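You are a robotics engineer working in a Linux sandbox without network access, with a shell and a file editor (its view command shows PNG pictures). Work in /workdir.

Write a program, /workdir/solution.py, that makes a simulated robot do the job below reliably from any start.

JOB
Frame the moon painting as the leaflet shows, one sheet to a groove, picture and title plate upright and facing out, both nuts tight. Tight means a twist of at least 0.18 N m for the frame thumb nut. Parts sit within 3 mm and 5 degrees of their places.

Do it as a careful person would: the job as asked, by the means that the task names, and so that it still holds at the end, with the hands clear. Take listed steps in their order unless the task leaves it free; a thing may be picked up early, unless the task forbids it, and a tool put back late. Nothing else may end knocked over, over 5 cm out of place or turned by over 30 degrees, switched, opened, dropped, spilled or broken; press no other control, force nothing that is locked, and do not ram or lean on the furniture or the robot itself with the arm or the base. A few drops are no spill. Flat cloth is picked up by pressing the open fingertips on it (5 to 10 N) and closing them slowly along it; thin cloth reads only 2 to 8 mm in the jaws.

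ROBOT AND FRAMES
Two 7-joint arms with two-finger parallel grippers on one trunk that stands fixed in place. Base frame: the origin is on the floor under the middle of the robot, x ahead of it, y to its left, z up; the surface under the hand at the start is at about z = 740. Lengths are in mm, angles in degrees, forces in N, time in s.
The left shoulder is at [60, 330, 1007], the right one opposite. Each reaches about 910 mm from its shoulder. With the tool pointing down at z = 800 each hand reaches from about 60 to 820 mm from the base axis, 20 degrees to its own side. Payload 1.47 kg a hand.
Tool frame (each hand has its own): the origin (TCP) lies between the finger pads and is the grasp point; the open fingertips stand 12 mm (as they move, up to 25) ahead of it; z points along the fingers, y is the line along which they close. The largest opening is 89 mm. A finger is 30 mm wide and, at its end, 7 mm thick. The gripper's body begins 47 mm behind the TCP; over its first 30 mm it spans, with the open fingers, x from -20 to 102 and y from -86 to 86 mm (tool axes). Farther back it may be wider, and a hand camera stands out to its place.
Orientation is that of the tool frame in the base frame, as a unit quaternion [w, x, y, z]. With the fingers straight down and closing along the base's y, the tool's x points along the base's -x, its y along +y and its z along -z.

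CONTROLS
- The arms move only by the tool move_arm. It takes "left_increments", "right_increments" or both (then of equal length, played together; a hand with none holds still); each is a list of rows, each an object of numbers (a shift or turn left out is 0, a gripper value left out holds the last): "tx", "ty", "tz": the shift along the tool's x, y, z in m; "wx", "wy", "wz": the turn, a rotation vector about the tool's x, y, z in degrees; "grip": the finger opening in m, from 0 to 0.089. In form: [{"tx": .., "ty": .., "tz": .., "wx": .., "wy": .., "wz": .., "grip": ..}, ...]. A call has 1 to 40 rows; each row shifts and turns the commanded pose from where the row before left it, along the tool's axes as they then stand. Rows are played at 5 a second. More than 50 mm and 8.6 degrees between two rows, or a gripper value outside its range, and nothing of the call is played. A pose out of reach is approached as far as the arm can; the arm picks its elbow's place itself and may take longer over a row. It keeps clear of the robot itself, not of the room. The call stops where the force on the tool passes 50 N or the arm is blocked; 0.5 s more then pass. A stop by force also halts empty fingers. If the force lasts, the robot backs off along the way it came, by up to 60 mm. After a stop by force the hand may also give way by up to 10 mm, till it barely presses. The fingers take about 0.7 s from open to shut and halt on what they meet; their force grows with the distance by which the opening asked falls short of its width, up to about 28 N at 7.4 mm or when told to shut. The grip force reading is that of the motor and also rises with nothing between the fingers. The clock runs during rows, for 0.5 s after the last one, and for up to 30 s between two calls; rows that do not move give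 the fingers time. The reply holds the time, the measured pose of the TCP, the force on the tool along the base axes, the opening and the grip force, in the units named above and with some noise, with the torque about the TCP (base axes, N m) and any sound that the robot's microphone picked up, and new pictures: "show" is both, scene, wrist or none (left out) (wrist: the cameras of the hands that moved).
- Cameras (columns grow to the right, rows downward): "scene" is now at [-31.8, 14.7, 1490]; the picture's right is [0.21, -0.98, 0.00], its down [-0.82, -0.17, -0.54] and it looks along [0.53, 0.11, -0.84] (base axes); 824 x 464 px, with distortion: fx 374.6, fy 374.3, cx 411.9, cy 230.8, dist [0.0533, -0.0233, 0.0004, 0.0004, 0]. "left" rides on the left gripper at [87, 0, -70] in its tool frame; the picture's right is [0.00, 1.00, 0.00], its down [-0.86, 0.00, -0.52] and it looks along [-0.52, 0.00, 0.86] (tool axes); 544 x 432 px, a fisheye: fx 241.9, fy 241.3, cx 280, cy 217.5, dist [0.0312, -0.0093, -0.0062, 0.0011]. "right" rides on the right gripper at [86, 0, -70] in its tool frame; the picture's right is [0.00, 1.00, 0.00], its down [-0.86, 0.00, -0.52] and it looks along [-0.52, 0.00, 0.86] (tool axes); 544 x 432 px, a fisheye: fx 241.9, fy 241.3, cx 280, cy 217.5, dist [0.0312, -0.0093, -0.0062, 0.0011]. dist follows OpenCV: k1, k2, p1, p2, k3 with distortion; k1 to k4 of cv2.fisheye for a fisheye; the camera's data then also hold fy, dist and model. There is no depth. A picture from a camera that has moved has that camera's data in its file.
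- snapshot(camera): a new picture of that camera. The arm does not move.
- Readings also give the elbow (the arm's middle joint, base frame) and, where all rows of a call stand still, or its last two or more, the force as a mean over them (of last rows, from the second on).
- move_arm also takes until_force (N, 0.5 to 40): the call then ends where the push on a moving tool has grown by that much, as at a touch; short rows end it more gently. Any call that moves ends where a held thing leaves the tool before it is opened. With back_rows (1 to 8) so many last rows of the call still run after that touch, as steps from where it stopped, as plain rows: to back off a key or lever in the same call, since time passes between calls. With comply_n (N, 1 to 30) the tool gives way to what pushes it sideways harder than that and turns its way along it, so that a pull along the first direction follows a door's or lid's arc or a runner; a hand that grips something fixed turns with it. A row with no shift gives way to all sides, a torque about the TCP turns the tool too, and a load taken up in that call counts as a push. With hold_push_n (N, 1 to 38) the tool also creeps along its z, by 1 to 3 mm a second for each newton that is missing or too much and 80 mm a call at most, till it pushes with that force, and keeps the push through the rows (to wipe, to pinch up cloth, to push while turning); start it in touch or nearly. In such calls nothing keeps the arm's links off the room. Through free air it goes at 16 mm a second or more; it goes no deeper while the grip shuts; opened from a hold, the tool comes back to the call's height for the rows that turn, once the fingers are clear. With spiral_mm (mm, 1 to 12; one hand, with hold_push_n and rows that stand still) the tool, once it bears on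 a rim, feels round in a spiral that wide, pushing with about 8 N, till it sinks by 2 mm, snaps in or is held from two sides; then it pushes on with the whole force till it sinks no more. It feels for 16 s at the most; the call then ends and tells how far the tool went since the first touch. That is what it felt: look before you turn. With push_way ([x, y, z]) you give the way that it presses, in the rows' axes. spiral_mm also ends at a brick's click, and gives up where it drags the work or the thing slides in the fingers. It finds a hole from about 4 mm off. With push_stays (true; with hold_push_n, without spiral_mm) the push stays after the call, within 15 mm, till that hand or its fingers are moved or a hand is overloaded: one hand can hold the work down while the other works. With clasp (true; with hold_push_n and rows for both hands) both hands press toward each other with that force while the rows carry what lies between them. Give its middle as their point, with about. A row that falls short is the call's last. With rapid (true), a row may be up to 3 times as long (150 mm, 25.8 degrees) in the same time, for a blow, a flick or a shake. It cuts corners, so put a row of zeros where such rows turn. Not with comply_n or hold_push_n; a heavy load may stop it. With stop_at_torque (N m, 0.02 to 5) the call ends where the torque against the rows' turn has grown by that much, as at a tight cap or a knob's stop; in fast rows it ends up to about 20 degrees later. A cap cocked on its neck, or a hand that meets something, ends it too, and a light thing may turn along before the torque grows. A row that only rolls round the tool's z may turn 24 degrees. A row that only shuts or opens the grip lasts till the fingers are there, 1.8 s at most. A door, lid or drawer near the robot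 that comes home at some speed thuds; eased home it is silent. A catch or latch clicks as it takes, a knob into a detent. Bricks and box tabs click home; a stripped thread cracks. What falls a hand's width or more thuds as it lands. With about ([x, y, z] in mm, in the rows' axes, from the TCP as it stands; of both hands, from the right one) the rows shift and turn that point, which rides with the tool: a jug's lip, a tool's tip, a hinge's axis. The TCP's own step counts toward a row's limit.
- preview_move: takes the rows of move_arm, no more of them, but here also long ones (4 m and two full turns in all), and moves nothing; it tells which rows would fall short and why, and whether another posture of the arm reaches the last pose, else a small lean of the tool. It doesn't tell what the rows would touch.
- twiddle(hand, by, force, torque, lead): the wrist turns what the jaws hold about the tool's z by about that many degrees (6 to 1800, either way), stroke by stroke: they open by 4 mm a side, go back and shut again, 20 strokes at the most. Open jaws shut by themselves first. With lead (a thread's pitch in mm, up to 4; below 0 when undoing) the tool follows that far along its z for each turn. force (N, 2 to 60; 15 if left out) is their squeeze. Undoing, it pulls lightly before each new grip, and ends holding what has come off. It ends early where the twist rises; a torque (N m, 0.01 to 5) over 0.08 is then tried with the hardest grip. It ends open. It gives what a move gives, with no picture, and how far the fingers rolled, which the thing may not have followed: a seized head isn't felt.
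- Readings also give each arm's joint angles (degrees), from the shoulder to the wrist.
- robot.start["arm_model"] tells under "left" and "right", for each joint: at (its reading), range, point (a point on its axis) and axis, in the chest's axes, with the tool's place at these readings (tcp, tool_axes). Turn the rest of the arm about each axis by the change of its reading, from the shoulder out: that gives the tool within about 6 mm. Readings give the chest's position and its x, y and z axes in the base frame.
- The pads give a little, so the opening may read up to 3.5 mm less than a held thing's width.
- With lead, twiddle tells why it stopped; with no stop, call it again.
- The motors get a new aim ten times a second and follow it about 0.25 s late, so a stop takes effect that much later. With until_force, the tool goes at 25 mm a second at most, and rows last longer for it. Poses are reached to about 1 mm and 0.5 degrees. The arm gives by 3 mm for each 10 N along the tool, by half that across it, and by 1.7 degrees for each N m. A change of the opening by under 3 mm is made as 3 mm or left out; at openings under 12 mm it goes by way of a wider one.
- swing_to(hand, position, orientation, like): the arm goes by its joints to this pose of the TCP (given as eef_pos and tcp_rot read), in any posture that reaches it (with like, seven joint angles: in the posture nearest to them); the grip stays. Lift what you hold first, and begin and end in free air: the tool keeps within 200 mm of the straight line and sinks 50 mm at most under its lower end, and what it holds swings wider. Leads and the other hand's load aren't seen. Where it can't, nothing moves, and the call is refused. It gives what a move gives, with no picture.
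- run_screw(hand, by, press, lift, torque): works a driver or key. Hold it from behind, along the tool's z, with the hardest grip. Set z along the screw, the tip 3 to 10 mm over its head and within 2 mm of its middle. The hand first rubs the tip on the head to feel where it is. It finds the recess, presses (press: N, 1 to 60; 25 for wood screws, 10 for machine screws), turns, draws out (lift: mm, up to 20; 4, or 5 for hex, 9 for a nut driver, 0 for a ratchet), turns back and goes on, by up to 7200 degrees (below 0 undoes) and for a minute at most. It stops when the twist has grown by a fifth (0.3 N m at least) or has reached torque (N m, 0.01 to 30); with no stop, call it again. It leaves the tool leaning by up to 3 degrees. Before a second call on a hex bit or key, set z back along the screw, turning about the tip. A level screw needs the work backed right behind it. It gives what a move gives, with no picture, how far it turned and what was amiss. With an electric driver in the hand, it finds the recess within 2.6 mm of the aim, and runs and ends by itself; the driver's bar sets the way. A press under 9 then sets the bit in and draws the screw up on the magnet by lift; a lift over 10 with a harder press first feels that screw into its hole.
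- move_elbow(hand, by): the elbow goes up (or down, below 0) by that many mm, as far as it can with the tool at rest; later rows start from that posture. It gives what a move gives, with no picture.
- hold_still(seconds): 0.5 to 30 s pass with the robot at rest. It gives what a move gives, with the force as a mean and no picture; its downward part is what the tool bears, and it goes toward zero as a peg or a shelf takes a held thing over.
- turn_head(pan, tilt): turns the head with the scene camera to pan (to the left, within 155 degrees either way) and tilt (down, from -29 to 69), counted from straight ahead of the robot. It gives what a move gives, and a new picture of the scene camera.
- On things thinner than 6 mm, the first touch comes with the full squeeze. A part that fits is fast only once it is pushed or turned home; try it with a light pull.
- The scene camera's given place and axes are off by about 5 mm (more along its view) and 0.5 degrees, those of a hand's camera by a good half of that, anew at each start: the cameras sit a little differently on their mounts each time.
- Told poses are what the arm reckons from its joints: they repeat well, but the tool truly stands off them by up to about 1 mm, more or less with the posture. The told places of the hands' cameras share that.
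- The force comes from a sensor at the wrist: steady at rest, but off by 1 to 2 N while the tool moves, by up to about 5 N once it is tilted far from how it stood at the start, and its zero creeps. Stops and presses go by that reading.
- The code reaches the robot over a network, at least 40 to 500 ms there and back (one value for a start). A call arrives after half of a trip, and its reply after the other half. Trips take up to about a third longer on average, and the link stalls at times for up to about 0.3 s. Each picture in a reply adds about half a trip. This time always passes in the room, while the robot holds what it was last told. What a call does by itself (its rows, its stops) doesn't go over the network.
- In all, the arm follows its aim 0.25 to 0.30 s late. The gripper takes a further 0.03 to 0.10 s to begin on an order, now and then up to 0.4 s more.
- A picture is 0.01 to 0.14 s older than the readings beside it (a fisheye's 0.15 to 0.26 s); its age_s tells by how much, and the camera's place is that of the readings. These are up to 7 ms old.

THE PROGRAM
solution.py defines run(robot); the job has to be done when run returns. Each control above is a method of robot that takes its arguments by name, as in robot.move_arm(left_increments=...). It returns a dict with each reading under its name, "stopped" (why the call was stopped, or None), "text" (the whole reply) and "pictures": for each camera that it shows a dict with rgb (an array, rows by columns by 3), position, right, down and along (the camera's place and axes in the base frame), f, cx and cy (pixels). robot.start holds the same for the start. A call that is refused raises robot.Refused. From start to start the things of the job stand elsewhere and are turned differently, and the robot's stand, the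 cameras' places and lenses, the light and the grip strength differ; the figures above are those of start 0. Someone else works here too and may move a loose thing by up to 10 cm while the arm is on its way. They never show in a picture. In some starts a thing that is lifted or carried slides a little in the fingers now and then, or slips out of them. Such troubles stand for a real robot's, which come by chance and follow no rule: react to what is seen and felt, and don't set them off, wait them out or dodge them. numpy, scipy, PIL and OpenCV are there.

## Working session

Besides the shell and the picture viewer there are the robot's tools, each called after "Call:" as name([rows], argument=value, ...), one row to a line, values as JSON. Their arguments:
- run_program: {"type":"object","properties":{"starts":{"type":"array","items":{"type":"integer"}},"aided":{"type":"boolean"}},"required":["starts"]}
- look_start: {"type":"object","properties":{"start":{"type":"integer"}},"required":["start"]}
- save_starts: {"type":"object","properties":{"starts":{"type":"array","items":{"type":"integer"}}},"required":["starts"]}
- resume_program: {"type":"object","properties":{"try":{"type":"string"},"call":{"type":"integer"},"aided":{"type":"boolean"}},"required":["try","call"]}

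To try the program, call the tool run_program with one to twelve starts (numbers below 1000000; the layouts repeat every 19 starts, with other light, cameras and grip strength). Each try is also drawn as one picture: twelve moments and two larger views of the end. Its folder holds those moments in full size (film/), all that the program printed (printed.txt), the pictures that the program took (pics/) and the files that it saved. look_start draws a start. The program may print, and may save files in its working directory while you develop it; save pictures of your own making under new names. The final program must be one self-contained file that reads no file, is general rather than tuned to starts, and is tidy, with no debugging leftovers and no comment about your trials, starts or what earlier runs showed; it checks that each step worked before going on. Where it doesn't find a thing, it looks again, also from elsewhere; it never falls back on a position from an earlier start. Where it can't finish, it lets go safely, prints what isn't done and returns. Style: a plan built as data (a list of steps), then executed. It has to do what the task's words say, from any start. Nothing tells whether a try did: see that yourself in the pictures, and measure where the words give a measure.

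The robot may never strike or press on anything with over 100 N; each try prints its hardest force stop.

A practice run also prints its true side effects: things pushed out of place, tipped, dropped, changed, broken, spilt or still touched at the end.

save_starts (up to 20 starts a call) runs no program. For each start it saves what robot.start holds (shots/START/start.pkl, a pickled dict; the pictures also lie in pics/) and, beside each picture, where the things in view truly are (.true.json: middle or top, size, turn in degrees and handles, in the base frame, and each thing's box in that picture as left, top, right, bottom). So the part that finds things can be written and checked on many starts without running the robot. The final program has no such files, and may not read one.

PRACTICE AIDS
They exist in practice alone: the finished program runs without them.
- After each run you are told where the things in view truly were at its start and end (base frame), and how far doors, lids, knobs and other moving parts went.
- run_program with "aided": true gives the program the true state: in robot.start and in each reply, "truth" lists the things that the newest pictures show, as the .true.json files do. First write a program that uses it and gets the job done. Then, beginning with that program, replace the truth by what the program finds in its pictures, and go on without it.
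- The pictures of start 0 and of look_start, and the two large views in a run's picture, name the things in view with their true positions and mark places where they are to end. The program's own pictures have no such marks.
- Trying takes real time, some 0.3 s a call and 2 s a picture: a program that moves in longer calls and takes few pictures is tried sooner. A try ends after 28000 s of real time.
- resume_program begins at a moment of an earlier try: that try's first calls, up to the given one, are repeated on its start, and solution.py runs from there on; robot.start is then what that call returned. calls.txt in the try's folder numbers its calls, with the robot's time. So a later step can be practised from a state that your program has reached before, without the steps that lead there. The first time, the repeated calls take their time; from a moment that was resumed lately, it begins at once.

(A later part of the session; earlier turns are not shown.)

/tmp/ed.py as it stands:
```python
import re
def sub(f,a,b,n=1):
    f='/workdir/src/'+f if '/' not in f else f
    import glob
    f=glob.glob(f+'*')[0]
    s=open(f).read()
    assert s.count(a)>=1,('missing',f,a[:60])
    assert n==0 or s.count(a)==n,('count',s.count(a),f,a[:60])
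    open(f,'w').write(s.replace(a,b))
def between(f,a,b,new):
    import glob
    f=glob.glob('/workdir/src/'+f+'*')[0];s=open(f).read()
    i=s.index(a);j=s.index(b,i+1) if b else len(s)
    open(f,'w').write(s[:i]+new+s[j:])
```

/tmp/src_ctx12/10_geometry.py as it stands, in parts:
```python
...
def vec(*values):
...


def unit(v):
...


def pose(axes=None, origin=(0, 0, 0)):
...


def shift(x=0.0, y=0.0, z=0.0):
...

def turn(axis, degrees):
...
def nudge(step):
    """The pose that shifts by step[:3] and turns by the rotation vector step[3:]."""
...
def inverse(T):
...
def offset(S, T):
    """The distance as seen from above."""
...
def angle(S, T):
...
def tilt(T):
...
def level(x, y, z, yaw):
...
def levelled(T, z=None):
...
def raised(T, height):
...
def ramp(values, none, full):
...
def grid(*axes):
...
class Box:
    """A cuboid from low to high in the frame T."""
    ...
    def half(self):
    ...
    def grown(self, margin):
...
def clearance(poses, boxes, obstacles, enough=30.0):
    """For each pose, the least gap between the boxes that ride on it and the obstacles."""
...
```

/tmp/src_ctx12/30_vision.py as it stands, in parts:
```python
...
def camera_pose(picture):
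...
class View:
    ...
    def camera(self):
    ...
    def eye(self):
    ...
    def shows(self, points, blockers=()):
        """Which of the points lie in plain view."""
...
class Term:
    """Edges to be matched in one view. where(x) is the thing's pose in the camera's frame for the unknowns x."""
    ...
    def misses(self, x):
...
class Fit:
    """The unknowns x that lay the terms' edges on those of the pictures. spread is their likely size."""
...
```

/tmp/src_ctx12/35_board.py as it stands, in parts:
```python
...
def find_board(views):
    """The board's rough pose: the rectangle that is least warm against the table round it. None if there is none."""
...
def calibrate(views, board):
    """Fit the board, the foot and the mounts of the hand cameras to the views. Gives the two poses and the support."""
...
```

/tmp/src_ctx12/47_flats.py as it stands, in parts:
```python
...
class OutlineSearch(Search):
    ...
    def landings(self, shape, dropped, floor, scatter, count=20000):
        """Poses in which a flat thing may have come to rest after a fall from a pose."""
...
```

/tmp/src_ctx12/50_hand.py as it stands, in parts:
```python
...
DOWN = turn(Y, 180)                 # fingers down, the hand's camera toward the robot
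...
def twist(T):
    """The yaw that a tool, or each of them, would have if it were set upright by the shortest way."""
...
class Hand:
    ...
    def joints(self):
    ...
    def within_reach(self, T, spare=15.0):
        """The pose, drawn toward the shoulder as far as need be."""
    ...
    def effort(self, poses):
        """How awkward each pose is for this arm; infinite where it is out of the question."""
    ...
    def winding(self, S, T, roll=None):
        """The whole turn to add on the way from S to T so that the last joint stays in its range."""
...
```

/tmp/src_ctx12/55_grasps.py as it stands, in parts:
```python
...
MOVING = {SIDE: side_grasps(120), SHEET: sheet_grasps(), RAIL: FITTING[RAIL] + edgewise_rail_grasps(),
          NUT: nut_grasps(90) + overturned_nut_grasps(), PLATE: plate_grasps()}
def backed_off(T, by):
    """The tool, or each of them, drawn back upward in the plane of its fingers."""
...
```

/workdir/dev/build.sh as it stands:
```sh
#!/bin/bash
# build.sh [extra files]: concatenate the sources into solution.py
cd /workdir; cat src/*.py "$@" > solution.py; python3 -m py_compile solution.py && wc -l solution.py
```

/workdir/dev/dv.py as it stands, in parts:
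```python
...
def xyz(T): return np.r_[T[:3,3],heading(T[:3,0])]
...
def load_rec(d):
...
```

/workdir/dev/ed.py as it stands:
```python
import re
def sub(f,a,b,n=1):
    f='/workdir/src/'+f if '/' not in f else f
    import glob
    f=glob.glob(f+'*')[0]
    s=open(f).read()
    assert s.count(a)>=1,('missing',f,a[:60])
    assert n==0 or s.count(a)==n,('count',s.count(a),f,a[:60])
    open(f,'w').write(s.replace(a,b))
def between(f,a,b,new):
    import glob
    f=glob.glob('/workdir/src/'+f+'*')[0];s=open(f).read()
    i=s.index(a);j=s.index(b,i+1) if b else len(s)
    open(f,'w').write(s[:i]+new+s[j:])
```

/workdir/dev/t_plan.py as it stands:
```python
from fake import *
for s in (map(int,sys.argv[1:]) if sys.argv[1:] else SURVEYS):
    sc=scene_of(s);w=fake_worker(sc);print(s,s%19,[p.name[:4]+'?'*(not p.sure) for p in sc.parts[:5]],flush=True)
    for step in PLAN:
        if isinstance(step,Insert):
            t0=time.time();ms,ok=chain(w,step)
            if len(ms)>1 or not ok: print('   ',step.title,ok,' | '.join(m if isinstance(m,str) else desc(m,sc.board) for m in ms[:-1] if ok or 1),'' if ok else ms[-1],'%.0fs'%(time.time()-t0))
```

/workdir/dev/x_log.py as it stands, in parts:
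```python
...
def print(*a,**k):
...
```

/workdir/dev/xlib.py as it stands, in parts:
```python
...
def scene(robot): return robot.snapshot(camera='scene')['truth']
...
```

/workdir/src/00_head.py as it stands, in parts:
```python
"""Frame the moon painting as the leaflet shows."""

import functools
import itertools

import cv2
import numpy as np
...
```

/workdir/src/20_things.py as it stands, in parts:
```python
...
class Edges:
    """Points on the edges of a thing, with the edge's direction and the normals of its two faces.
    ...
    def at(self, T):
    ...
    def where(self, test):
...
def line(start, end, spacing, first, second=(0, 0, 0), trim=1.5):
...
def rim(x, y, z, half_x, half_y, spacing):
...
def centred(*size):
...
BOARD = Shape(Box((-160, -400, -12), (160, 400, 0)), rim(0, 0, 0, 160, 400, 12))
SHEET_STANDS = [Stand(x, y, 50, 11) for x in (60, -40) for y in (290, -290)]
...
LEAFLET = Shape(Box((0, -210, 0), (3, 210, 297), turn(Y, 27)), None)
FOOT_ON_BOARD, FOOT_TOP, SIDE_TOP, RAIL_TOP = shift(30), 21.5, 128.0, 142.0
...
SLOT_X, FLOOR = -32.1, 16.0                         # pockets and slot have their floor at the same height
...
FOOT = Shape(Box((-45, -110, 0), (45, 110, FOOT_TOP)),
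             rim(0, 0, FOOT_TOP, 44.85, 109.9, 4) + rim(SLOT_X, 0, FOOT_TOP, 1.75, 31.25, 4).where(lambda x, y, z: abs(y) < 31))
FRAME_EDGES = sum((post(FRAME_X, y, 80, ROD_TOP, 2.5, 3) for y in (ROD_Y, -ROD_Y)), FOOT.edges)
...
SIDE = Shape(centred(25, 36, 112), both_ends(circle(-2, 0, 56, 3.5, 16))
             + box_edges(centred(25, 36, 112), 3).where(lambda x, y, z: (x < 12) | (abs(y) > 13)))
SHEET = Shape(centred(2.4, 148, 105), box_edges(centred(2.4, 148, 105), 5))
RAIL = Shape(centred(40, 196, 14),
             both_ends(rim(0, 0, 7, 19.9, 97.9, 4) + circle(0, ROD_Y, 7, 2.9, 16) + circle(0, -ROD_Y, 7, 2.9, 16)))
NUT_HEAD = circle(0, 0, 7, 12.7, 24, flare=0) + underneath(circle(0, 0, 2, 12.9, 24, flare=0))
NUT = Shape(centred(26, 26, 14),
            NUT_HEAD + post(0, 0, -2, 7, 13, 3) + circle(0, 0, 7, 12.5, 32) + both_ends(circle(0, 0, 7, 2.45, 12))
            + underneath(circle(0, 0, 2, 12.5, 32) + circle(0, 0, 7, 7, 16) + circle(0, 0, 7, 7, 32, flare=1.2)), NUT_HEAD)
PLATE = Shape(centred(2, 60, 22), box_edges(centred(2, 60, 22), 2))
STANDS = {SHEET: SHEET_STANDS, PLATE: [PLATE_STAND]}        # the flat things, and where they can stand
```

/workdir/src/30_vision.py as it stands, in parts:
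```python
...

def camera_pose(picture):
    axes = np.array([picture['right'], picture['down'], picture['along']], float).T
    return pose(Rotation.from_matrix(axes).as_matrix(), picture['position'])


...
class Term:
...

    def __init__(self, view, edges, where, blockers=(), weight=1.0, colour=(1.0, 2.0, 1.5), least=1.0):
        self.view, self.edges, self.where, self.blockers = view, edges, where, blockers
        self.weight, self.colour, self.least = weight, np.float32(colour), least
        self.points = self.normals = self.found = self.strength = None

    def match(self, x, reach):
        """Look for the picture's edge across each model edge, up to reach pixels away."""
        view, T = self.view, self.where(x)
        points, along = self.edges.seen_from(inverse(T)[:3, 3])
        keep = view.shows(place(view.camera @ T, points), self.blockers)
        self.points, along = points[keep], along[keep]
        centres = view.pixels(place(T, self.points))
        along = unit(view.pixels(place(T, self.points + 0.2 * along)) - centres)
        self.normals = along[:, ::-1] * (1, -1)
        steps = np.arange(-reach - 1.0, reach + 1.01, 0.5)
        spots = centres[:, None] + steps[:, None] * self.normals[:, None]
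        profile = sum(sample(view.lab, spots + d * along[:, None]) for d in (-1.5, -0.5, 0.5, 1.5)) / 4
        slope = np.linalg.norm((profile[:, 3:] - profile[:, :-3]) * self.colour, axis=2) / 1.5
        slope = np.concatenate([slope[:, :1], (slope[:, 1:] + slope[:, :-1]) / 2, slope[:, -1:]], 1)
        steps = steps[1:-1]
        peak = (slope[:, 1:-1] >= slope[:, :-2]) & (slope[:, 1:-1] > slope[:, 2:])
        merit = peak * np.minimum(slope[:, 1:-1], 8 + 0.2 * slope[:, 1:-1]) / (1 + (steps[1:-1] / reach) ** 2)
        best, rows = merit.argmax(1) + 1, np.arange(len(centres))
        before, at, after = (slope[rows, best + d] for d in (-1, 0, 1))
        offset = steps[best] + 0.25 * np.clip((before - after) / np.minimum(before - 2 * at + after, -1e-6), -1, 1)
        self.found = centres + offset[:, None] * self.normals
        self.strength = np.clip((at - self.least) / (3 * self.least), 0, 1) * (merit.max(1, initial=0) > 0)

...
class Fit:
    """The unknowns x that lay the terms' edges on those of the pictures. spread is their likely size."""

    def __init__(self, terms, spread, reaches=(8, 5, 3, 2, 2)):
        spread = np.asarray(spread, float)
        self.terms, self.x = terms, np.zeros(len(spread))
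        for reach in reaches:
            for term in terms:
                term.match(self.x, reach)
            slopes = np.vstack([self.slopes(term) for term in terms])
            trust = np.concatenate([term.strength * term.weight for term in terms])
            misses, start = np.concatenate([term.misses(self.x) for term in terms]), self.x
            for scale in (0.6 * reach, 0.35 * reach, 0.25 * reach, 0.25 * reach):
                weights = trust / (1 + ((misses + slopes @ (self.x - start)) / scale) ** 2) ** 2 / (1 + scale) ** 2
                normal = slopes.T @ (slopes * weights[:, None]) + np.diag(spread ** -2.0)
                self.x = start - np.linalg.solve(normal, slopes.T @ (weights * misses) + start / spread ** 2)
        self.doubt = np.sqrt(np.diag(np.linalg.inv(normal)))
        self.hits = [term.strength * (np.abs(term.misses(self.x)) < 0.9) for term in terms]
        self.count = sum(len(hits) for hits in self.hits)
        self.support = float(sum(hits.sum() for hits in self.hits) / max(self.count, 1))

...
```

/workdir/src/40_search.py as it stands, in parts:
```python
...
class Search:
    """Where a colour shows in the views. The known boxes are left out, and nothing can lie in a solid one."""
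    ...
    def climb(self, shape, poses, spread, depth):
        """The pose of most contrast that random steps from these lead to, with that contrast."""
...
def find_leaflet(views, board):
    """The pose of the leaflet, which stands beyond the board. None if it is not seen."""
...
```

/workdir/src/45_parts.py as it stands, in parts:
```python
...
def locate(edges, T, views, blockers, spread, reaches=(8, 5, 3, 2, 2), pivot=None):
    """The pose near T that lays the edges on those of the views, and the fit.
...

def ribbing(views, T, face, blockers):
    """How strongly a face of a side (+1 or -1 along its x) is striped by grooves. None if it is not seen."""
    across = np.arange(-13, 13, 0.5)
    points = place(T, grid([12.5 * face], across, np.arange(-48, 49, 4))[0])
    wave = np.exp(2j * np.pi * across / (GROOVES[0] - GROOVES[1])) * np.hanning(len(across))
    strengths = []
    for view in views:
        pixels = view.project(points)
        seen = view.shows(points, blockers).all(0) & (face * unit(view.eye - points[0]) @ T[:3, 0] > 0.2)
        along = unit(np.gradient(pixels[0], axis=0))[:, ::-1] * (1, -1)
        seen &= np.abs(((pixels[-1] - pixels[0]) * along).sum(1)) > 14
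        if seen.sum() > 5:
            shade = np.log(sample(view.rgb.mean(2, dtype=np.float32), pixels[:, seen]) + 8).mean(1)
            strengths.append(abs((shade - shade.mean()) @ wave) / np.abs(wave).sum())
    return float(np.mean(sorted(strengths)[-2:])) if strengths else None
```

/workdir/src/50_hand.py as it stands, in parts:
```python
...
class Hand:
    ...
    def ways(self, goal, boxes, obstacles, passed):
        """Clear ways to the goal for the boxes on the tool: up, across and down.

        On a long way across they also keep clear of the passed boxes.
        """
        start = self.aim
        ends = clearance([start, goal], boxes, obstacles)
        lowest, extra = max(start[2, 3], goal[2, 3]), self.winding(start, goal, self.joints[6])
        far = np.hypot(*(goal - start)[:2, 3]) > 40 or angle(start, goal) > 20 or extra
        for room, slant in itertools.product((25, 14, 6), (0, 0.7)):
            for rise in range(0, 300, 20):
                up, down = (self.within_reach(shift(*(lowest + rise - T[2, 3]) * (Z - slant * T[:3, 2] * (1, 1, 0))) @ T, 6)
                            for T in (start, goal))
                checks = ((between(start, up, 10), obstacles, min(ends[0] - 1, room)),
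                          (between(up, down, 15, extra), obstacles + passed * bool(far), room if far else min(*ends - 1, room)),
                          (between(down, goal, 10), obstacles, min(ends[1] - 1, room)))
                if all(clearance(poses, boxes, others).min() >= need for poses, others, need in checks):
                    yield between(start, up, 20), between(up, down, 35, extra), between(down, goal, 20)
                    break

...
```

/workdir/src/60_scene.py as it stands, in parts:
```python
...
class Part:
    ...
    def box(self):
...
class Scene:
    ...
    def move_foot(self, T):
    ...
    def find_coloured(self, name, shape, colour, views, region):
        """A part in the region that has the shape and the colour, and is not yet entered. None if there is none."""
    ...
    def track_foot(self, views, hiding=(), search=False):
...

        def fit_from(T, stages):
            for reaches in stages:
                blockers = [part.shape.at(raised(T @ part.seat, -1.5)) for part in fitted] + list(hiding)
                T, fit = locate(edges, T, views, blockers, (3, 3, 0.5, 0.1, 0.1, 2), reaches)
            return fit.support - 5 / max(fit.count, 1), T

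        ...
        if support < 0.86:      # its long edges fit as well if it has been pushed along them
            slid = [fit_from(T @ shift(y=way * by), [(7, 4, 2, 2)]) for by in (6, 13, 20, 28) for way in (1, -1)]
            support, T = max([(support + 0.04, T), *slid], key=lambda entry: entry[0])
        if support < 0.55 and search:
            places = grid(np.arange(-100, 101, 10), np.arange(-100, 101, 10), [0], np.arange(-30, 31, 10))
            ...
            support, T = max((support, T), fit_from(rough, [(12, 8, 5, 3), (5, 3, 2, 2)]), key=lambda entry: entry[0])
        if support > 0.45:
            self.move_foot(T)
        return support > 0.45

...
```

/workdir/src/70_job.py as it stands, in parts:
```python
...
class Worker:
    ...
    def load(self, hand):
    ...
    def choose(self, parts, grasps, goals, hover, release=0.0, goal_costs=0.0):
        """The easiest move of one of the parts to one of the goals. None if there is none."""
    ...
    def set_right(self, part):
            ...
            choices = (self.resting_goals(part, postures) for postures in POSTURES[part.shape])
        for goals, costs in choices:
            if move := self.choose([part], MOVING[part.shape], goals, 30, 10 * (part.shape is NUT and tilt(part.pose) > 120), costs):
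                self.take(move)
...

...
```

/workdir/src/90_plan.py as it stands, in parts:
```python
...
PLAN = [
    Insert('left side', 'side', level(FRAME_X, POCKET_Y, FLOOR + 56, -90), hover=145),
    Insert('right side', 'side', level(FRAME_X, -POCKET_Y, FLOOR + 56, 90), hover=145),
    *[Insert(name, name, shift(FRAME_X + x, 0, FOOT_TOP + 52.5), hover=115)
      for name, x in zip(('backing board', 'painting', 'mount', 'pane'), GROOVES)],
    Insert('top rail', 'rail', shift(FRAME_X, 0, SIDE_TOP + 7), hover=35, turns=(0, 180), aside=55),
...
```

```bash
cd /workdir && cat src/35_board* src/47_flats*; dev/build.sh; awk 'length>120' solution.py | wc -l; python3 - <<'EOF'
import ast,re,collections
s=open('/workdir/solution.py').read();t=ast.parse(s)
names=collections.Counter(re.findall(r'[A-Za-z_]\w*',re.sub(r'""".*?"""|#.*','',s,flags=0)))
defs=set()
for n in ast.walk(t):
    if isinstance(n,(ast.FunctionDef,ast.ClassDef)): defs.add(n.name)
    if isinstance(n,ast.Name) and isinstance(n.ctx,ast.Store): defs.add(n.id)
    if isinstance(n,ast.Attribute) and isinstance(n.ctx,ast.Store): defs.add(n.attr)
    if isinstance(n,ast.arg): defs.add(n.arg)
used=collections.Counter()
for n in ast.walk(t):
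    if isinstance(n,ast.Name) and isinstance(n.ctx,ast.Load): used[n.id]+=1
    if isinstance(n,ast.Attribute) and isinstance(n.ctx,ast.Load): used[n.attr]+=1
print('unused',[d for d in defs if not used[d] and not d.startswith('_')])
for f in ast.walk(t):
    if isinstance(f,ast.FunctionDef):
        loads={n.id for n in ast.walk(f) if isinstance(n,ast.Name) and isinstance(n.ctx,ast.Load)}
        st={n.id for n in ast.walk(f) if isinstance(n,ast.Name) and isinstance(n.ctx,ast.Store)}|{a.arg for a in f.args.args}
        if u:=[x for x in st-loads if x not in('_','self')]: print(f.name,u)
EOF
```

```text
# ---------------------------------------------------------------- finding the board

def find_board(views):
    """The board's rough pose: the rectangle that is least warm against the table round it. None if there is none."""
    points = grid(np.arange(-100, 1000, 4), np.arange(-900, 1000, 4), [TABLE_HEIGHT - BOARD.low[2]])[:, :, 0]
    total, count = np.zeros((2, *points.shape[:2]), np.float32)
    for view in views:
        rgb = sample(view.rgb, view.project(points)) + 4.0
        seen = view.shows(points)
        total += seen * np.clip((rgb[..., 0] - rgb[..., 2]) / rgb.sum(2), -0.05, 0.25)
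        count += seen
    patch = grid(np.arange(-400, 401, 4), np.arange(-460, 461, 4), [0])[:, :, 0]
    best = (0.04, None)
    for yaw in range(-30, 31):
        off = (np.abs(place(turn(Z, -yaw), patch)) - BOARD.half)[..., :2].max(2)
        rings = [np.float32((off * side > 2) & (off * side < 16)) for side in (1, -1)]
        (outside, seen_out), (inside, seen_in) = (
            [cv2.filter2D(np.float32(plan), -1, ring / ring.sum(), borderType=cv2.BORDER_CONSTANT)
             for plan in (total / np.maximum(count, 1), count > 0)] for ring in rings)
        score = (outside / (seen_out + 0.01) - inside / (seen_in + 0.01)) * np.minimum(seen_out, seen_in)
        where = np.unravel_index(score.argmax(), score.shape)
        if score[where] > best[0]:
            best = (score[where], level(*points[where], yaw))
    return best[1]


def calibrate(views, board):
    """Fit the board, the foot and the mounts of the hand cameras to the views. Gives the two poses and the support."""
    mounts = list(dict.fromkeys(view.mount for view in views))
    first_view = 7 + 6 * len(mounts)

    def camera(x, number):
        view = views[number]
        own, slip = 7 + 6 * mounts.index(view.mount), first_view + 3 * number
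        return shift(*x[slip:slip + 3]) @ view.camera @ nudge(x[own:own + 6])

    foot = board @ FOOT_ON_BOARD
    for reaches in ((14, 10, 6, 4), (8, 5, 3), (3, 2, 2)):
        standing = [FOOT.at(foot)] + [SHEET.at(board @ stand.T @ shift(z=52)).grown(5) for stand in SHEET_STANDS]
        terms = []
        for number, view in enumerate(views):
            terms.append(Term(view, BOARD.edges, lambda x, n=number: inverse(camera(x, n)) @ board @ level(*x[:4]), standing))
            if reaches[0] < 10:
                terms.append(Term(view, FOOT.edges, lambda x, n=number: inverse(camera(x, n)) @ foot @ level(*x[4:6], x[2], x[6]),
                                  standing[1:]))
        fit = Fit(terms, [10, 10, 4, 2, 5, 5, 2] + [3, 3, 3, 0.4, 0.4, 0.4] * len(mounts) + [0.7] * 3 * len(views), reaches)
        for number, mount in enumerate(mounts):
            mount.error = mount.error @ nudge(fit.x[7 + 6 * number:13 + 6 * number])
        board = board @ level(*fit.x[:4])
        foot = board @ FOOT_ON_BOARD if reaches[0] >= 10 else foot @ level(*fit.x[4:6], fit.x[2], fit.x[6])
    return board, foot, fit.support


# ---------------------------------------------------------------- the sheets and the plate in pictures

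class OutlineSearch(Search):
    """Where the views show straight edges of any colour.

    The tall boxes are left out. Of the low ones, on which a thing may lie, only their own edges are.
    """

    WAYS = 12                       # the directions of an edge that are told apart

    def __init__(self, views, board, tall, low, solid):
        self.views, self.board, self.known, self.maps = views, board, solid, []
        self.chance = np.random.default_rng(0)
        rims = np.vstack([box_edges(box, 1).points for box in low])
        for view in views:
            clear = view.without(tall)
            for u, v in view.project(rims[view.shows(rims, low)]).round().astype(int):
                clear[v - 2:v + 3, u - 2:u + 3] = 0
            self.maps.append((self.features(view, clear), clear))

    def features(self, view, clear):
        """For each direction, how far each pixel is from an edge that runs that way."""
        lab = cv2.GaussianBlur(view.lab * np.float32((1, 2, 1.5)), (0, 0), 0.8)
        down, right = np.gradient(lab, axis=(0, 1))
        v, u = np.mgrid[-8:9, -8:9]
        ways = [(np.cos(a), np.sin(a)) for a in np.arange(self.WAYS) * np.pi / self.WAYS]
        steps = []
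        for c, s in ways:
            kernel = np.exp(-((u * c + v * s) / 5) ** 2 - ((v * c - u * s) / 0.6) ** 2)
            steps.append(np.linalg.norm(cv2.filter2D(np.float32(down * c - right * s), -1, kernel / kernel.sum()), axis=2))
        strongest = cv2.dilate(np.max(steps, 0), np.ones((5, 5)))
        edges = [(step > 0.5) & (step > 0.85 * strongest) & (clear > 0) for step in steps]
        return np.array([cv2.distanceTransform(np.uint8(~edge), cv2.DIST_L2, 3) for edge in edges])

    def probes(self, points, along, out, depth):
        return points, points + along

    def evidence(self, distances, pixels, depth):
        """How near each point of a rim is to an edge that runs its way."""
        here, ahead = pixels
        way = np.round(heading(ahead - here) * self.WAYS / 180).astype(int) % self.WAYS
        u, v = np.moveaxis(np.clip(here.round().astype(int), 0, np.array(distances.shape[:0:-1]) - 1), 2, 0)
        return ramp(distances[way, v, u], 1.5 * depth, 0)

    def contrast(self, shape, poses, depth):
        """For each pose of a flat shape, the share of its rim that the views show."""
        points, along, first, second = np.split(shape.outline.where(lambda x, y, z: x < 0).rows, 4, axis=1)
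        probes = np.stack(self.probes(points, along, (first + second) * (0, 1, 1), depth))
        probes = np.float32(probes[:, None] @ poses[:, :3, :3].transpose(0, 2, 1) + poses[:, None, :3, 3])
        total, count = np.zeros((2, len(poses)))
        for view, (features, clear) in zip(self.views, self.maps):
            pixels = view.project(probes)
            face_on = np.abs((unit(view.eye - poses[:, :3, 3]) * poses[:, :3, 0]).sum(1))
            weight = sample(clear, pixels, cv2.INTER_NEAREST).min(0) * ramp(face_on, 0, 0.3)[:, None]
            total += (weight * self.evidence(features, pixels, depth)).sum(1)
            count += weight.sum(1)
        return total / (count + 0.5 * len(points))

    def landings(self, shape, dropped, floor, scatter, count=20000):
        """Poses in which a flat thing may have come to rest after a fall from a pose."""
        chance = self.chance
        yaws = heading(dropped[:3, 1]) - 90 + chance.normal(0, scatter / 2.5, count) + 90 * (chance.random(count) < 0.25)
        tilts = np.where(chance.random(count) < 0.65, chance.normal(90, 12, count), chance.uniform(0, 180, count))
        angles = np.c_[yaws, tilts, chance.normal(0, 5 + scatter / 10, count)]
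        poses = np.tile(np.eye(4), (count, 1, 1))
        poses[:, :3, :3] = Rotation.from_euler('ZYZ', angles, degrees=True).as_matrix()
        poses[::10, :3, :3] = Rotation.random(count // 10, chance).as_matrix()
        poses[1::20, :3, :3] = dropped[:3, :3]
        poses[:, 2, 3] = floor - lowest(shape, poses) + chance.uniform(-8, 16, count).clip(0)
        poses[:, :2, 3] = dropped[:2, 3] + chance.normal(0, scatter, (count, 2))
        return poses

    def guesses(self, shape, likely, floor, scatters):
        """Rough poses of a flat thing that is near a likely pose, or has fallen from the first by the scatters."""
        spread = np.r_[5, 5, 5, vec(3, 6, 5) * (70 / shape.half[1]) ** 0.5]
        seeds = [T[None] for T in likely] * 2 + [self.landings(shape, likely[0], floor, scatter) for scatter in scatters]
        return likely + [self.climb(shape, poses, spread, 8)[1] for poses in seeds]


class GlassSearch(OutlineSearch):
    """The pane's edges are faint, but what is seen through it is a little less red than what is beside it."""

    def features(self, view, clear):
        return cv2.GaussianBlur(tints(view, self.board)[0], (0, 0), 1)

    def probes(self, points, along, out, depth):
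        return points - (2 + depth) * out, points + (2 + depth) * out

    def evidence(self, redness, pixels, depth):
        inside, outside = sample(redness, pixels)
        return np.clip((outside - inside) / 0.025, -1, 1) * (np.abs(outside - inside) < 0.11)


def jaw_middle(view):
    """Where along the tool's y a view shows the middle between the shut fingers: they mirror each other."""
    across = np.arange(-180, 181) / 10
    shade = sample(view.lab[..., 0], view.project(place(view.tool, grid([15], across, np.arange(-10, 22))[0])))
    slopes = np.abs(np.gradient(np.minimum(shade, 40), axis=0))
    echo = sum(np.convolve(row, row, 'same') for row in slopes.T)
    return across[(echo * (np.abs(across) < 7)).argmax()] / 2


def face_tints(view, T, across, up, board):
    """The tints at a grid of points on the face of a flat thing."""
    pixels = view.project(place(T, grid([-1], across, up)[0]))
    return [sample(tint, pixels) for tint in tints(view, board)]


def sky(view, T, board):
    """How much bluer a sheet's face is above than below, as that of the upright painting is."""
    yellowness = face_tints(view, T, np.arange(-50, 51, 5), np.arange(-35, 36, 5), board)[1]
    return np.median(yellowness[:, :5]) - np.median(yellowness[:, -5:])


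def lettering(view, T, board):
    """How much darker the plate's face is just above its middle, where its title is."""
    shade = face_tints(view, T, np.arange(-14, 15), np.arange(-2, 8), board)[2].mean(0)
    return (shade[0] + shade[-1]) / 2 - shade[3:7].mean()


def face_up(T, sign, enough, views, blockers, board):
    """Of the four poses with the same outline as T, the one in which the views show the sign on the face.

    Where none shows enough of it, the face is taken to be the side that is not seen, and not upright.
    """
    def rating(P):
        facing = [view for view in views if unit(P[:3, 3] - view.eye) @ P[:3, 0] > 0.3
                  and view.shows(P[None, :3, 3], blockers)[0]]
        return max((sign(view, P, board) for view in facing), default=enough - P[2, 2] / 1000)

    return max((T @ turn(axis, by) for axis, by in ((X, 0), (Z, 180), (X, 180), (Y, 180))), key=rating)


def sheet_names(view, poses, board):
    """Which sheet stands at each of the four poses, by a view of their faces."""
    likeness = []
    for T in poses:
        redness, yellowness, _ = face_tints(view, T, np.arange(-50, 51, 5), np.arange(-30, 31, 5), board)
        border = face_tints(view, T, np.r_[-74:-57, 58:75], np.arange(-30, 31, 5), board)
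        likeness.append({'backing board': np.median(redness), 'painting': -2 * np.percentile(yellowness, 20),
                         'mount': 0.5 * paper(*border).mean(), 'pane': -np.median(redness)})
    return max(itertools.permutations(likeness[0]),
               key=lambda names: sum(entry[name] for entry, name in zip(likeness, names)))


2284 solution.py
28
unused ['doubt', 'run']
probes ['depth', 'out']
features ['clear']
probes ['along']
evidence ['depth']
```

```bash
cd /workdir && cp -r src /tmp/src_ctx13a && awk 'length>120 {print FILENAME":"FNR": "$0}' src/*.py | sed 's/^src.//; s/_[a-z]*.py//' ; grep -n "Term(" src/*.py dev/x_log.py | cut -c1-100
```

```text
20:58:     return sum((line(foot + low * Z, foot + high * Z, spacing, out[i - 1], out[i]) for i, foot in enumerate(feet)), Edges())
20:132:              rim(0, 0, FOOT_TOP, 44.85, 109.9, 4) + rim(SLOT_X, 0, FOOT_TOP, 1.75, 31.25, 4).where(lambda x, y, z: abs(y) < 31))
20:146:             + underneath(circle(0, 0, 2, 12.5, 32) + circle(0, 0, 7, 7, 16) + circle(0, 0, 7, 7, 32, flare=1.2)), NUT_HEAD)
35:42:             terms.append(Term(view, BOARD.edges, lambda x, n=number: inverse(camera(x, n)) @ board @ level(*x[:4]), standing))
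35:44:                 terms.append(Term(view, FOOT.edges, lambda x, n=number: inverse(camera(x, n)) @ foot @ level(*x[4:6], x[2], x[6]),
35:46:         fit = Fit(terms, [10, 10, 4, 2, 5, 5, 2] + [3, 3, 3, 0.4, 0.4, 0.4] * len(mounts) + [0.7] * 3 * len(views), reaches)
40:77:         angles = np.c_[chance.uniform(0, 360, count), chance.uniform(-30, 90, count).clip(0), 90 * chance.integers(0, 2, count)]
40:81:         grounds = np.where(places[:, 2] > self.board[2, 3] + SIDE_TOP, RAIL_TOP, BOARD.low[2] * chance.integers(0, 2, count))
40:109:     places = grid(np.arange(170, 430, 20), np.arange(-300, 301, 30), [BOARD.low[2]], np.arange(-40, 41, 10)).reshape(-1, 4)
47:30:             steps.append(np.linalg.norm(cv2.filter2D(np.float32(down * c - right * s), -1, kernel / kernel.sum()), axis=2))
47:62:         yaws = heading(dropped[:3, 1]) - 90 + chance.normal(0, scatter / 2.5, count) + 90 * (chance.random(count) < 0.25)
47:76:         seeds = [T[None] for T in likely] * 2 + [self.landings(shape, likely[0], floor, scatter) for scatter in scatters]
50:35:     return [nudge(first + s * (last - first)) @ turn(Z, twist(S) + s * by) @ DOWN for s in np.arange(1, count + 1) / count]
50:222:                 up, down = (self.within_reach(shift(*(lowest + rise - T[2, 3]) * (Z - slant * T[:3, 2] * (1, 1, 0))) @ T, 6)
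50:225:                           (between(up, down, 15, extra), obstacles + passed * bool(far), room if far else min(*ends - 1, room)),
60:94:         standing = [part.box.grown(4) for part in self.parts if part is not but and part.shape is SHEET and part.seat is None]
60:159:         stood = [raised(self.slots[stand], shape.high[2]) for stand in STANDS[shape] if offset(self.slots[stand], part.pose) < 40]
60:200:                 found = next(filter(None, (self.find_coloured(name, shape, colour, views, box) for box in regions)), None)
60:254:             seen = self.find_coloured(part.name, part.shape, colour, views, centred(70, 70, 40).at(shift(*before[:3, 3])))
70:114:             extra = np.array([distance(T, part.pose) / 40 for T in poses]) - 6 * flat * np.abs(unit(sights) @ part.pose[:3, 0])
70:175:         """For each pose, the gripper's least gap to other things up to a height over it; none if it meets the ground."""
70:190:         costs = np.array([np.maximum(hand.effort(tools), hand.effort(backed_off(tools, standoffs))) for hand in self.hands])
70:213:                     cost += sum(3 for other, T in self.failures if other is hand and distance(T, pick) < 15 and angle(T, pick) < 12)
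70:352:             tops = [scene.board @ box.middle @ shift(z=box.half[2] + 1) for stand in SHEET_STANDS for box in stand.boxes]
70:353:             goals = [top @ turn(Z, yaw) @ turn(Y, face) for top in tops for yaw in range(0, 360, 90) for face in (90, -90)]
70:369:             if move := self.choose([part], MOVING[part.shape], goals, 30, 10 * (part.shape is NUT and tilt(part.pose) > 120), costs):
70:409:         actions = [self.put_back] * (self.held is not None) + [functools.partial(self.park, hand) for hand in self.hands]
80:50:         parts = [part for part in parts if offset(part.pose, scene.foot @ self.seat) < 30] or parts     # it is in the way
src/35_board.py:42:            terms.append(Term(view, BOARD.edges, lambda x, n=number: inverse(came
src/35_board.py:44:                terms.append(Term(view, FOOT.edges, lambda x, n=number: inverse(c
src/45_parts.py:15:    terms = [Term(view, edges, in_view(number), blockers) for number, view in enu
```

```bash
cd /workdir && python3 - <<'EOF'
exec(open('/workdir/dev/ed.py').read())
sub('00_','"""Frame the moon painting as the leaflet shows."""','''"""Frame the moon painting as the leaflet shows.

The hands' cameras survey the board and find the parts by laying edge models on the pictures. Then the steps of
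PLAN, at the end of this file, are worked through: each part is taken, lined up by eye over its seat, lowered by
feel and looked at again. After a mishap the hands are emptied, everything is looked for anew, and the work goes on.
"""''')
sub('20_',"    return sum((line(foot + low * Z, foot + high * Z, spacing, out[i - 1], out[i]) for i, foot in enumerate(feet)), Edges())",
"    lines = (line(foot + low * Z, foot + high * Z, spacing, out[i - 1], out[i]) for i, foot in enumerate(feet))\n    return sum(lines, Edges())")
sub('20_',"rim(0, 0, FOOT_TOP, 44.85, 109.9, 4) + rim(SLOT_X","rim(0, 0, FOOT_TOP, 44.85, 109.9, 4)\n             + rim(SLOT_X")
sub('20_',"32, flare=1.2)), NUT_HEAD)","32, flare=1.2)),\n            NUT_HEAD)")
sub('30_',"blockers=(), weight=1.0, colour=(1.0, 2.0, 1.5), least=1.0):","blockers):")
sub('30_',"        self.weight, self.colour, self.least = weight, np.float32(colour), least\n","")
sub('30_',"* self.colour, axis=2)","* LAB_WEIGHTS, axis=2)")
sub('30_',"np.clip((at - self.least) / (3 * self.least), 0, 1)","ramp(at, 1.0, 4.0)")
sub('30_',"term.strength * term.weight for term","term.strength for term")
sub('30_',"        self.doubt = np.sqrt(np.diag(np.linalg.inv(normal)))\n","")
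sub('30_','''        self.hits = [term.strength * (np.abs(term.misses(self.x)) < 0.9) for term in terms]
        self.count = sum(len(hits) for hits in self.hits)
        self.support = float(sum(hits.sum() for hits in self.hits) / max(self.count, 1))''','''        hits = np.concatenate([term.strength * (np.abs(term.misses(self.x)) < 0.9) for term in terms])
        self.count, self.support = len(hits), float(hits.sum() / max(len(hits), 1))''')
sub('30_',"        self.terms, self.x = terms, np.zeros(len(spread))","        self.x = np.zeros(len(spread))")
sub('30_','''    """The unknowns x that lay the terms' edges on those of the pictures. spread is their likely size."""''','''    """The unknowns x that lay the terms' edges on those of the pictures. spread is their likely size.

    The support is the share of the count of visible edge points that then lie on an edge of a picture.
    """''')
sub('30_',"def camera_pose(picture):","LAB_WEIGHTS = np.float32((1, 2, 1.5))       # how much lightness and the two hues count toward an edge\n\n\ndef camera_pose(picture):")
sub('47_',"view.lab * np.float32((1, 2, 1.5))","view.lab * LAB_WEIGHTS")
between('35_',"    def camera(x, number):","        for number, mount in enumerate(mounts):",'''    def board_at(x):
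        return board @ level(*x[:4])

    def foot_at(x):
        return foot @ level(*x[4:6], x[2], x[6])

    def in_view(number, thing_at):
        view = views[number]
        own, slip = 7 + 6 * mounts.index(view.mount), first_view + 3 * number
        return lambda x: inverse(shift(*x[slip:slip + 3]) @ view.camera @ nudge(x[own:own + 6])) @ thing_at(x)

    foot = board @ FOOT_ON_BOARD
    spread = [10, 10, 4, 2, 5, 5, 2] + [3, 3, 3, 0.4, 0.4, 0.4] * len(mounts) + [0.7] * 3 * len(views)
    sheet_room = [SHEET.at(stand.T @ shift(z=52)).grown(5) for stand in SHEET_STANDS]
    for reaches, with_foot in (((14, 10, 6, 4), False), ((8, 5, 3), True), ((3, 2, 2), True)):
        sheets, terms = [box.at(board) for box in sheet_room], []
        for number, view in enumerate(views):
            terms.append(Term(view, BOARD.edges, in_view(number, board_at), [FOOT.at(foot), *sheets]))
            if with_foot:
                terms.append(Term(view, FOOT.edges, in_view(number, foot_at), sheets))
        fit = Fit(terms, spread, reaches)
''')
sub('35_','''        board = board @ level(*fit.x[:4])
        foot = board @ FOOT_ON_BOARD if reaches[0] >= 10 else foot @ level(*fit.x[4:6], fit.x[2], fit.x[6])
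''','''        board = board_at(fit.x)
        foot = foot_at(fit.x) if with_foot else board @ FOOT_ON_BOARD
''')
sub('35_','''    """Fit the board, the foot and the mounts of the hand cameras to the views. Gives the two poses and the support."""''','''    """Fit the board, the foot and the mounts of the hand cameras to the views. Gives the two poses and the support.

    The unknowns are four for the board, three for the foot, six for each mount and three for each view.
    """''')
sub('40_',"        angles = np.c_[chance.uniform(0, 360, count), chance.uniform(-30, 90, count).clip(0), 90 * chance.integers(0, 2, count)]",
"        angles = np.c_[chance.uniform(0, 360, count), chance.uniform(-30, 90, count).clip(0),\n                       90 * chance.integers(0, 2, count)]")
sub('40_',"        grounds = np.where(places[:, 2] > self.board[2, 3] + SIDE_TOP, RAIL_TOP, BOARD.low[2] * chance.integers(0, 2, count))",
"        high_up = places[:, 2] > self.board[2, 3] + SIDE_TOP\n        grounds = np.where(high_up, RAIL_TOP, BOARD.low[2] * chance.integers(0, 2, count))")
sub('40_',"np.arange(-40, 41, 10)).reshape(-1, 4)\n    score, T = search.climb(LEAFLET, board @ [level(*where) for where in places], vec","np.arange(-40, 41, 10))\n    poses = board @ [level(*where) for where in places.reshape(-1, 4)]\n    score, T = search.climb(LEAFLET, poses, vec")
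sub('47_',"            steps.append(np.linalg.norm(cv2.filter2D(np.float32(down * c - right * s), -1, kernel / kernel.sum()), axis=2))",
"            slope = cv2.filter2D(np.float32(down * c - right * s), -1, kernel / kernel.sum())\n            steps.append(np.linalg.norm(slope, axis=2))")
sub('47_',"chance.normal(0, scatter / 2.5, count) + 90 * (chance.random(count) < 0.25)","chance.normal(0, scatter / 2.5, count)\n        yaws += 90 * (chance.random(count) < 0.25)")
sub('47_',"        seeds = [T[None] for T in likely] * 2 + [self.landings(","        seeds = [T[None] for T in likely] * 2\n        seeds += [self.landings(")
sub('50_',"    return [nudge(first + s * (last - first)) @ turn(Z, twist(S) + s * by) @ DOWN for s in np.arange(1, count + 1) / count]",
"    shares = np.arange(1, count + 1) / count\n    return [nudge(first + s * (last - first)) @ turn(Z, twist(S) + s * by) @ DOWN for s in shares]")
between('50_',"        lowest, extra = max(","                if all(clearance(poses",'''        higher, extra = max(start[2, 3], goal[2, 3]), self.winding(start, goal, self.joints[6])
        far = bool(offset(start, goal) > 40 or angle(start, goal) > 20 or extra)

        def over(T, height, slant):
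            return self.within_reach(shift(*(height - T[2, 3]) * (Z - slant * T[:3, 2] * (1, 1, 0))) @ T, 6)

        for room, slant in itertools.product((25, 14, 6), (0, 0.7)):
            room_across = room if far else min(*ends - 1, room)
            for rise in range(0, 300, 20):
                up, down = over(start, higher + rise, slant), over(goal, higher + rise, slant)
                checks = ((between(start, up, 10), obstacles, min(ends[0] - 1, room)),
                          (between(up, down, 15, extra), obstacles + passed * far, room_across),
                          (between(down, goal, 10), obstacles, min(ends[1] - 1, room)))
''')
sub('60_',"        standing = [part.box.grown(4) for part in self.parts if part is not but and","        standing = [part.box.grown(4) for part in self.parts\n                    if part is not but and")
sub('60_',"for stand in STANDS[shape] if offset(self.slots[stand], part.pose) < 40]","for stand in STANDS[shape]\n                 if offset(self.slots[stand], part.pose) < 40]")
sub('60_',"                found = next(filter(None, (self.find_coloured(name, shape, colour, views, box) for box in regions)), None)",
"                finds = (self.find_coloured(name, shape, colour, views, box) for box in regions)\n                found = next(filter(None, finds), None)")
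sub('60_',"            seen = self.find_coloured(part.name, part.shape, colour, views, centred(70, 70, 40).at(shift(*before[:3, 3])))",
"            round_it = centred(70, 70, 40).at(shift(*before[:3, 3]))\n            seen = self.find_coloured(part.name, part.shape, colour, views, round_it)")
sub('70_',"for T in poses]) - 6 * flat * np.abs(unit(sights) @ part.pose[:3, 0])","for T in poses])\n            extra -= 6 * flat * np.abs(unit(sights) @ part.pose[:3, 0])")
sub('70_','"""For each pose, the gripper\'s least gap to other things up to a height over it; none if it meets the ground."""','"""For each pose, the gripper\'s least gap to other things up to a height over it; none on the ground."""')
sub('70_',"        costs = np.array([np.maximum(hand.effort(tools), hand.effort(backed_off(tools, standoffs))) for hand in self.hands])",
"        above = backed_off(tools, standoffs)\n        costs = np.array([np.maximum(hand.effort(tools), hand.effort(above)) for hand in self.hands])")
sub('70_',"for other, T in self.failures if other is hand and","for other, T in self.failures\n                                if other is hand and")
sub('70_',"            tops = [scene.board @ box.middle @ shift(z=box.half[2] + 1) for stand in SHEET_STANDS for box in stand.boxes]\n            goals = [top @ turn(Z, yaw) @ turn(Y, face) for top in tops for yaw in range(0, 360, 90) for face in (90, -90)]",
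"            blocks = [box.at(scene.board) for stand in SHEET_STANDS for box in stand.boxes]\n            goals = [block.middle @ level(0, 0, block.half[2] + 1, yaw) @ turn(Y, face)\n                     for block in blocks for yaw in range(0, 360, 90) for face in (90, -90)]")
sub('70_',"        for goals, costs in choices:\n            if move := self.choose([part], MOVING[part.shape], goals, 30, 10 * (part.shape is NUT and tilt(part.pose) > 120), costs):",
"        release = 10 * (part.shape is NUT and tilt(part.pose) > 120)\n        for goals, costs in choices:\n            if move := self.choose([part], MOVING[part.shape], goals, 30, release, costs):")
sub('70_',"        actions = [self.put_back] * (self.held is not None) + [functools.partial(self.park, hand) for hand in self.hands]",
"        actions = [self.put_back] * (self.held is not None)\n        actions += [functools.partial(self.park, hand) for hand in self.hands]")
sub('80_',"        parts = [part for part in parts if offset(part.pose, scene.foot @ self.seat) < 30] or parts     # it is in the way",
"        in_the_way = [part for part in parts if offset(part.pose, scene.foot @ self.seat) < 30]\n        parts = in_the_way or parts")
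between('60_',"        def fit_from(T, stages):","        if support > 0.45:\n            self.move_foot",'''        def fit_from(T, *stages):
            for reaches in stages:
                blockers = [part.shape.at(raised(T @ part.seat, -1.5)) for part in fitted] + list(hiding)
                T, fit = locate(edges, T, views, blockers, (3, 3, 0.5, 0.1, 0.1, 2), reaches)
            return fit.support - 5 / max(fit.count, 1), T

        def better(known, others, margin):
            best = max(others, key=lambda entry: entry[0])
            return best if best[0] > known[0] + margin else known

        support, T = fit_from(start, (5, 3, 2, 2))
        if support < 0.82:
            pivot = pose(None, views[0].tool[:3, 3])
            turned = [fit_from(pivot @ turn(Z, yaw) @ inverse(pivot) @ T, (5, 3, 2, 2)) for yaw in (2, -2, 4, -4)]
            support, T = better((support, T), turned, 0.03)
        if support < 0.83:      # its long edges fit as well if it has been pushed along them
            slid = [fit_from(T @ shift(y=way * by), (7, 4, 2, 2)) for by in (6, 13, 20, 28) for way in (1, -1)]
            support, T = better((support, T), slid, 0.06)
        if support < 0.55 and search:
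            places = grid(np.arange(-100, 101, 10), np.arange(-100, 101, 10), [0], np.arange(-30, 31, 10))
            poses = start @ [level(*where) for where in places.reshape(-1, 4)]
            rough = Search(views, walnut, self.board, hiding).climb(FOOT, poses, vec(5, 5, 0, 0, 0, 3), 8)[1]
            support, T = better((support, T), [fit_from(rough, (12, 8, 5, 3), (5, 3, 2, 2))], 0)
''')
sub('60_',"        if support > 0.45:\n            self.move_foot(T)\n        return support > 0.45","        if seen := support > 0.43:\n            self.move_foot(T)\n        return seen")
EOF
awk 'length>120 {print FILENAME":"FNR": "$0}' src/*.py; cd dev; cat > t_cal.py <<'EOF'
from dv import *
for run in ('042_start91','042_start96'):
    R=load_rec(run);V=R['V'];views=[V[n] for n in range(12)]
    for m in V.Ms.values(): m.error=np.eye(4)
    B,F,s=calibrate(views,find_board(views));print(s,xyz(B),xyz(F),xyz(R['board']),xyz(find_leaflet(views,B)))
EOF
python3 t_cal.py; SRC=/tmp/src_ctx13a python3 t_cal.py
```

```text
0.9780231714248657 [440.59  99.69 750.46   1.81] [470.31 100.68 750.46   1.74] [440.59  99.69 750.46   1.81] [648.73  64.73 738.46  -0.29]
0.964197039604187 [540.24 111.96 750.67  -1.55] [570.08 111.2  750.67  -1.63] [540.24 111.96 750.67  -1.55] [752.57 139.72 738.67   0.06]
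0.9780232310295105 [440.59  99.69 750.46   1.81] [470.31 100.68 750.46   1.74] [440.59  99.69 750.46   1.81] [648.73  64.73 738.46  -0.29]
0.9641970992088318 [540.24 111.96 750.67  -1.55] [570.08 111.2  750.67  -1.63] [540.24 111.96 750.67  -1.55] [752.57 139.72 738.67   0.06]
```

```bash
cd /workdir/dev && cat > t_track2.py <<'EOF'
from dv import *
rng=np.random.default_rng(0)
def shape_of(b):
    return next(s for s in (SIDE,SHEET,RAIL,NUT,PLATE) if np.allclose(s.low,b[0]) and np.allclose(s.high,b[1]))
rows=[]
for d in sys.argv[2:]:
    R=load_rec(d);V=R['V'];seen=[]
    for r in R['rec']:
        if not r['who'].startswith('foot') or r['views'] in seen or len(r['views'])>1: continue
        seen.append(r['views'])
        if len(seen)>45: break
        views=[V[n] for n in r['views']];tf=[t for v in views for t in v.truth if 'foot' in t['name']]
        if not tf or np.linalg.norm(r['R'][:2,3]-tf[0]['centre'][:2])>4: continue
        lu='line_up' in r['who'];bl=r['blockers'];hid=[Box(*b) for b in bl[len(bl)-lu:]]
        fitted=[(shape_of(b),inverse(r['T'])@raised(b[2],1.5)) for b in bl[:len(bl)-lu]]
        edges=sum((RAIL.edges.at(s) for sh,s in fitted if sh is RAIL),FRAME_EDGES)
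        def fit(T,re):
            T,f=locate(edges,T,views,[sh.at(raised(T@s,-1.5)) for sh,s in fitted]+hid,(3,3,.5,.1,.1,2),re)
            return T,f.support-5/max(f.count,1),f.support*f.count
        T0,s0,h0=fit(levelled(r['R'],R['board'][2,3]),(5,3,2,2))
        for by in (6,13,20,28,-6,-13,-20,-28):
            T,s,h=fit(T0@shift(y=by),(7,4,2,2))
            if offset(T,T0)>4: rows.append((int(d.split('start')[1]),r['views'][0],len(fitted),s0,h0,s,h,offset(T,T0),T[2,3]-T0[2,3]))
np.save(sys.argv[1],rows)
EOF
(timeout 570 python3 t_track2.py /tmp/tr_a.npy ../runs/041_start{79,81,82,83,84,85,86,88,89,90} & timeout 570 python3 t_track2.py /tmp/tr_b.npy ../runs/042_start{91,92,93,94,96,97,98,99,100,101,102}; wait); python3 - <<'EOF'
import numpy as np
np.set_printoptions(precision=2,suppress=True,linewidth=150)
a=np.vstack([np.load('/tmp/tr_a.npy'),np.load('/tmp/tr_b.npy')]);print(len(a),len({(r[0],r[1]) for r in a}))
print('true support pct',np.percentile(a[:,3],[1,5,25,50]))
ds=a[:,5]-a[:,3];rh=a[:,6]/a[:,4]
print('ds pct',np.percentile(ds,[10,50,90,99,100]),'hit ratio',np.percentile(rh,[10,50,90,99,100]))
print(a[np.argsort(-ds)[:8]]);print(a[np.argsort(-rh)[:6]])
EOF
```

```text
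3894 554
true support pct [0.57 0.63 0.76 0.87]
ds pct [-0.37 -0.24 -0.12 -0.05  0.05] hit ratio [0.56 0.71 0.85 0.96 1.11]
[[101.    46.     7.     0.81 118.52   0.85 110.97   5.43   0.21]
 [ 86.    51.     8.     0.79 113.81   0.82 101.79  13.86   0.13]
 [ 86.    51.     8.     0.79 113.81   0.82  96.67  20.08   0.13]
 [ 84.    18.     0.     0.84 202.17   0.86 180.29  14.51  -0.05]
 [101.    46.     7.     0.81 118.52   0.82 104.82  13.04   0.21]
 [ 86.    51.     8.     0.79 113.81   0.8   96.62  27.88   0.13]
 [ 89.    53.     9.     0.61 105.49   0.62 103.33  20.17  -0.01]
 [101.    46.     7.     0.81 118.52   0.8  104.6   20.26   0.23]]
[[ 96.    14.     0.     0.87 115.     0.82 128.09  11.7   -0.03]
 [ 93.    22.     1.     0.87 116.79   0.8  128.47  12.41  -0.01]
 [ 97.    29.     1.     0.87 118.56   0.79 128.24  12.09   0.  ]
 [102.    29.     1.     0.86 117.     0.77 125.76  12.67   0.  ]
 [ 96.    14.     0.     0.87 115.     0.75 121.61  17.52  -0.02]
 [ 99.    14.     0.     0.96 135.     0.87 141.83  10.62  -0.  ]]
```

```bash
cd /workdir && python3 - <<'EOF'
exec(open('/workdir/dev/ed.py').read())
sub('60_',"slid, 0.06)","slid, 0.1)")
EOF
cd dev && (timeout 400 python3 t_track.py 041_start79 041_start83 041_start87 > /tmp/a.txt 2>&1 & timeout 400 python3 t_plan.py 19 25 35 > /tmp/b.txt 2>&1; wait; cut -c1-150 /tmp/a.txt /tmp/b.txt); cd ..; dev/build.sh; cp -r src /tmp/src_ctx13b
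```

```text
('far', False) {'ok': 13, 'WRONG': 1, 'lost': 1} 0.3s
('far', True) {'ok': 1} 4.3s
('small', False) {'ok': 20, 'WRONG': 1} 0.2s
('small', True) {'ok': 6} 3.9s
('still', False) {'ok': 36} 0.1s
('still', True) {'ok': 7} 1.5s
19 0 ['back', 'pane', 'moun', 'pain', 'plat?']
    right side True r w36 op60 c1.4 lean 0>45 sp115 roll -157>-123 to [-110, -310, 56] t0  5s
25 6 ['back', 'pane', 'moun', 'pain', 'plat?']
    right nut True l w26 op46 c1.4 lean 6>15 sp62 roll -159>105 to [-90, 70, 10] t30  17s
35 16 ['back', 'pane', 'moun', 'pain', 'plat?']
    right side True r w25 op49 c3.6 lean 15>15 sp75 roll 29>-65 to [-70, 70, 18] t90 | l w25 op49 c1.5 lean 45>45 sp326 roll -42>-98 to [-70, 90, 56] 
2330 solution.py
```

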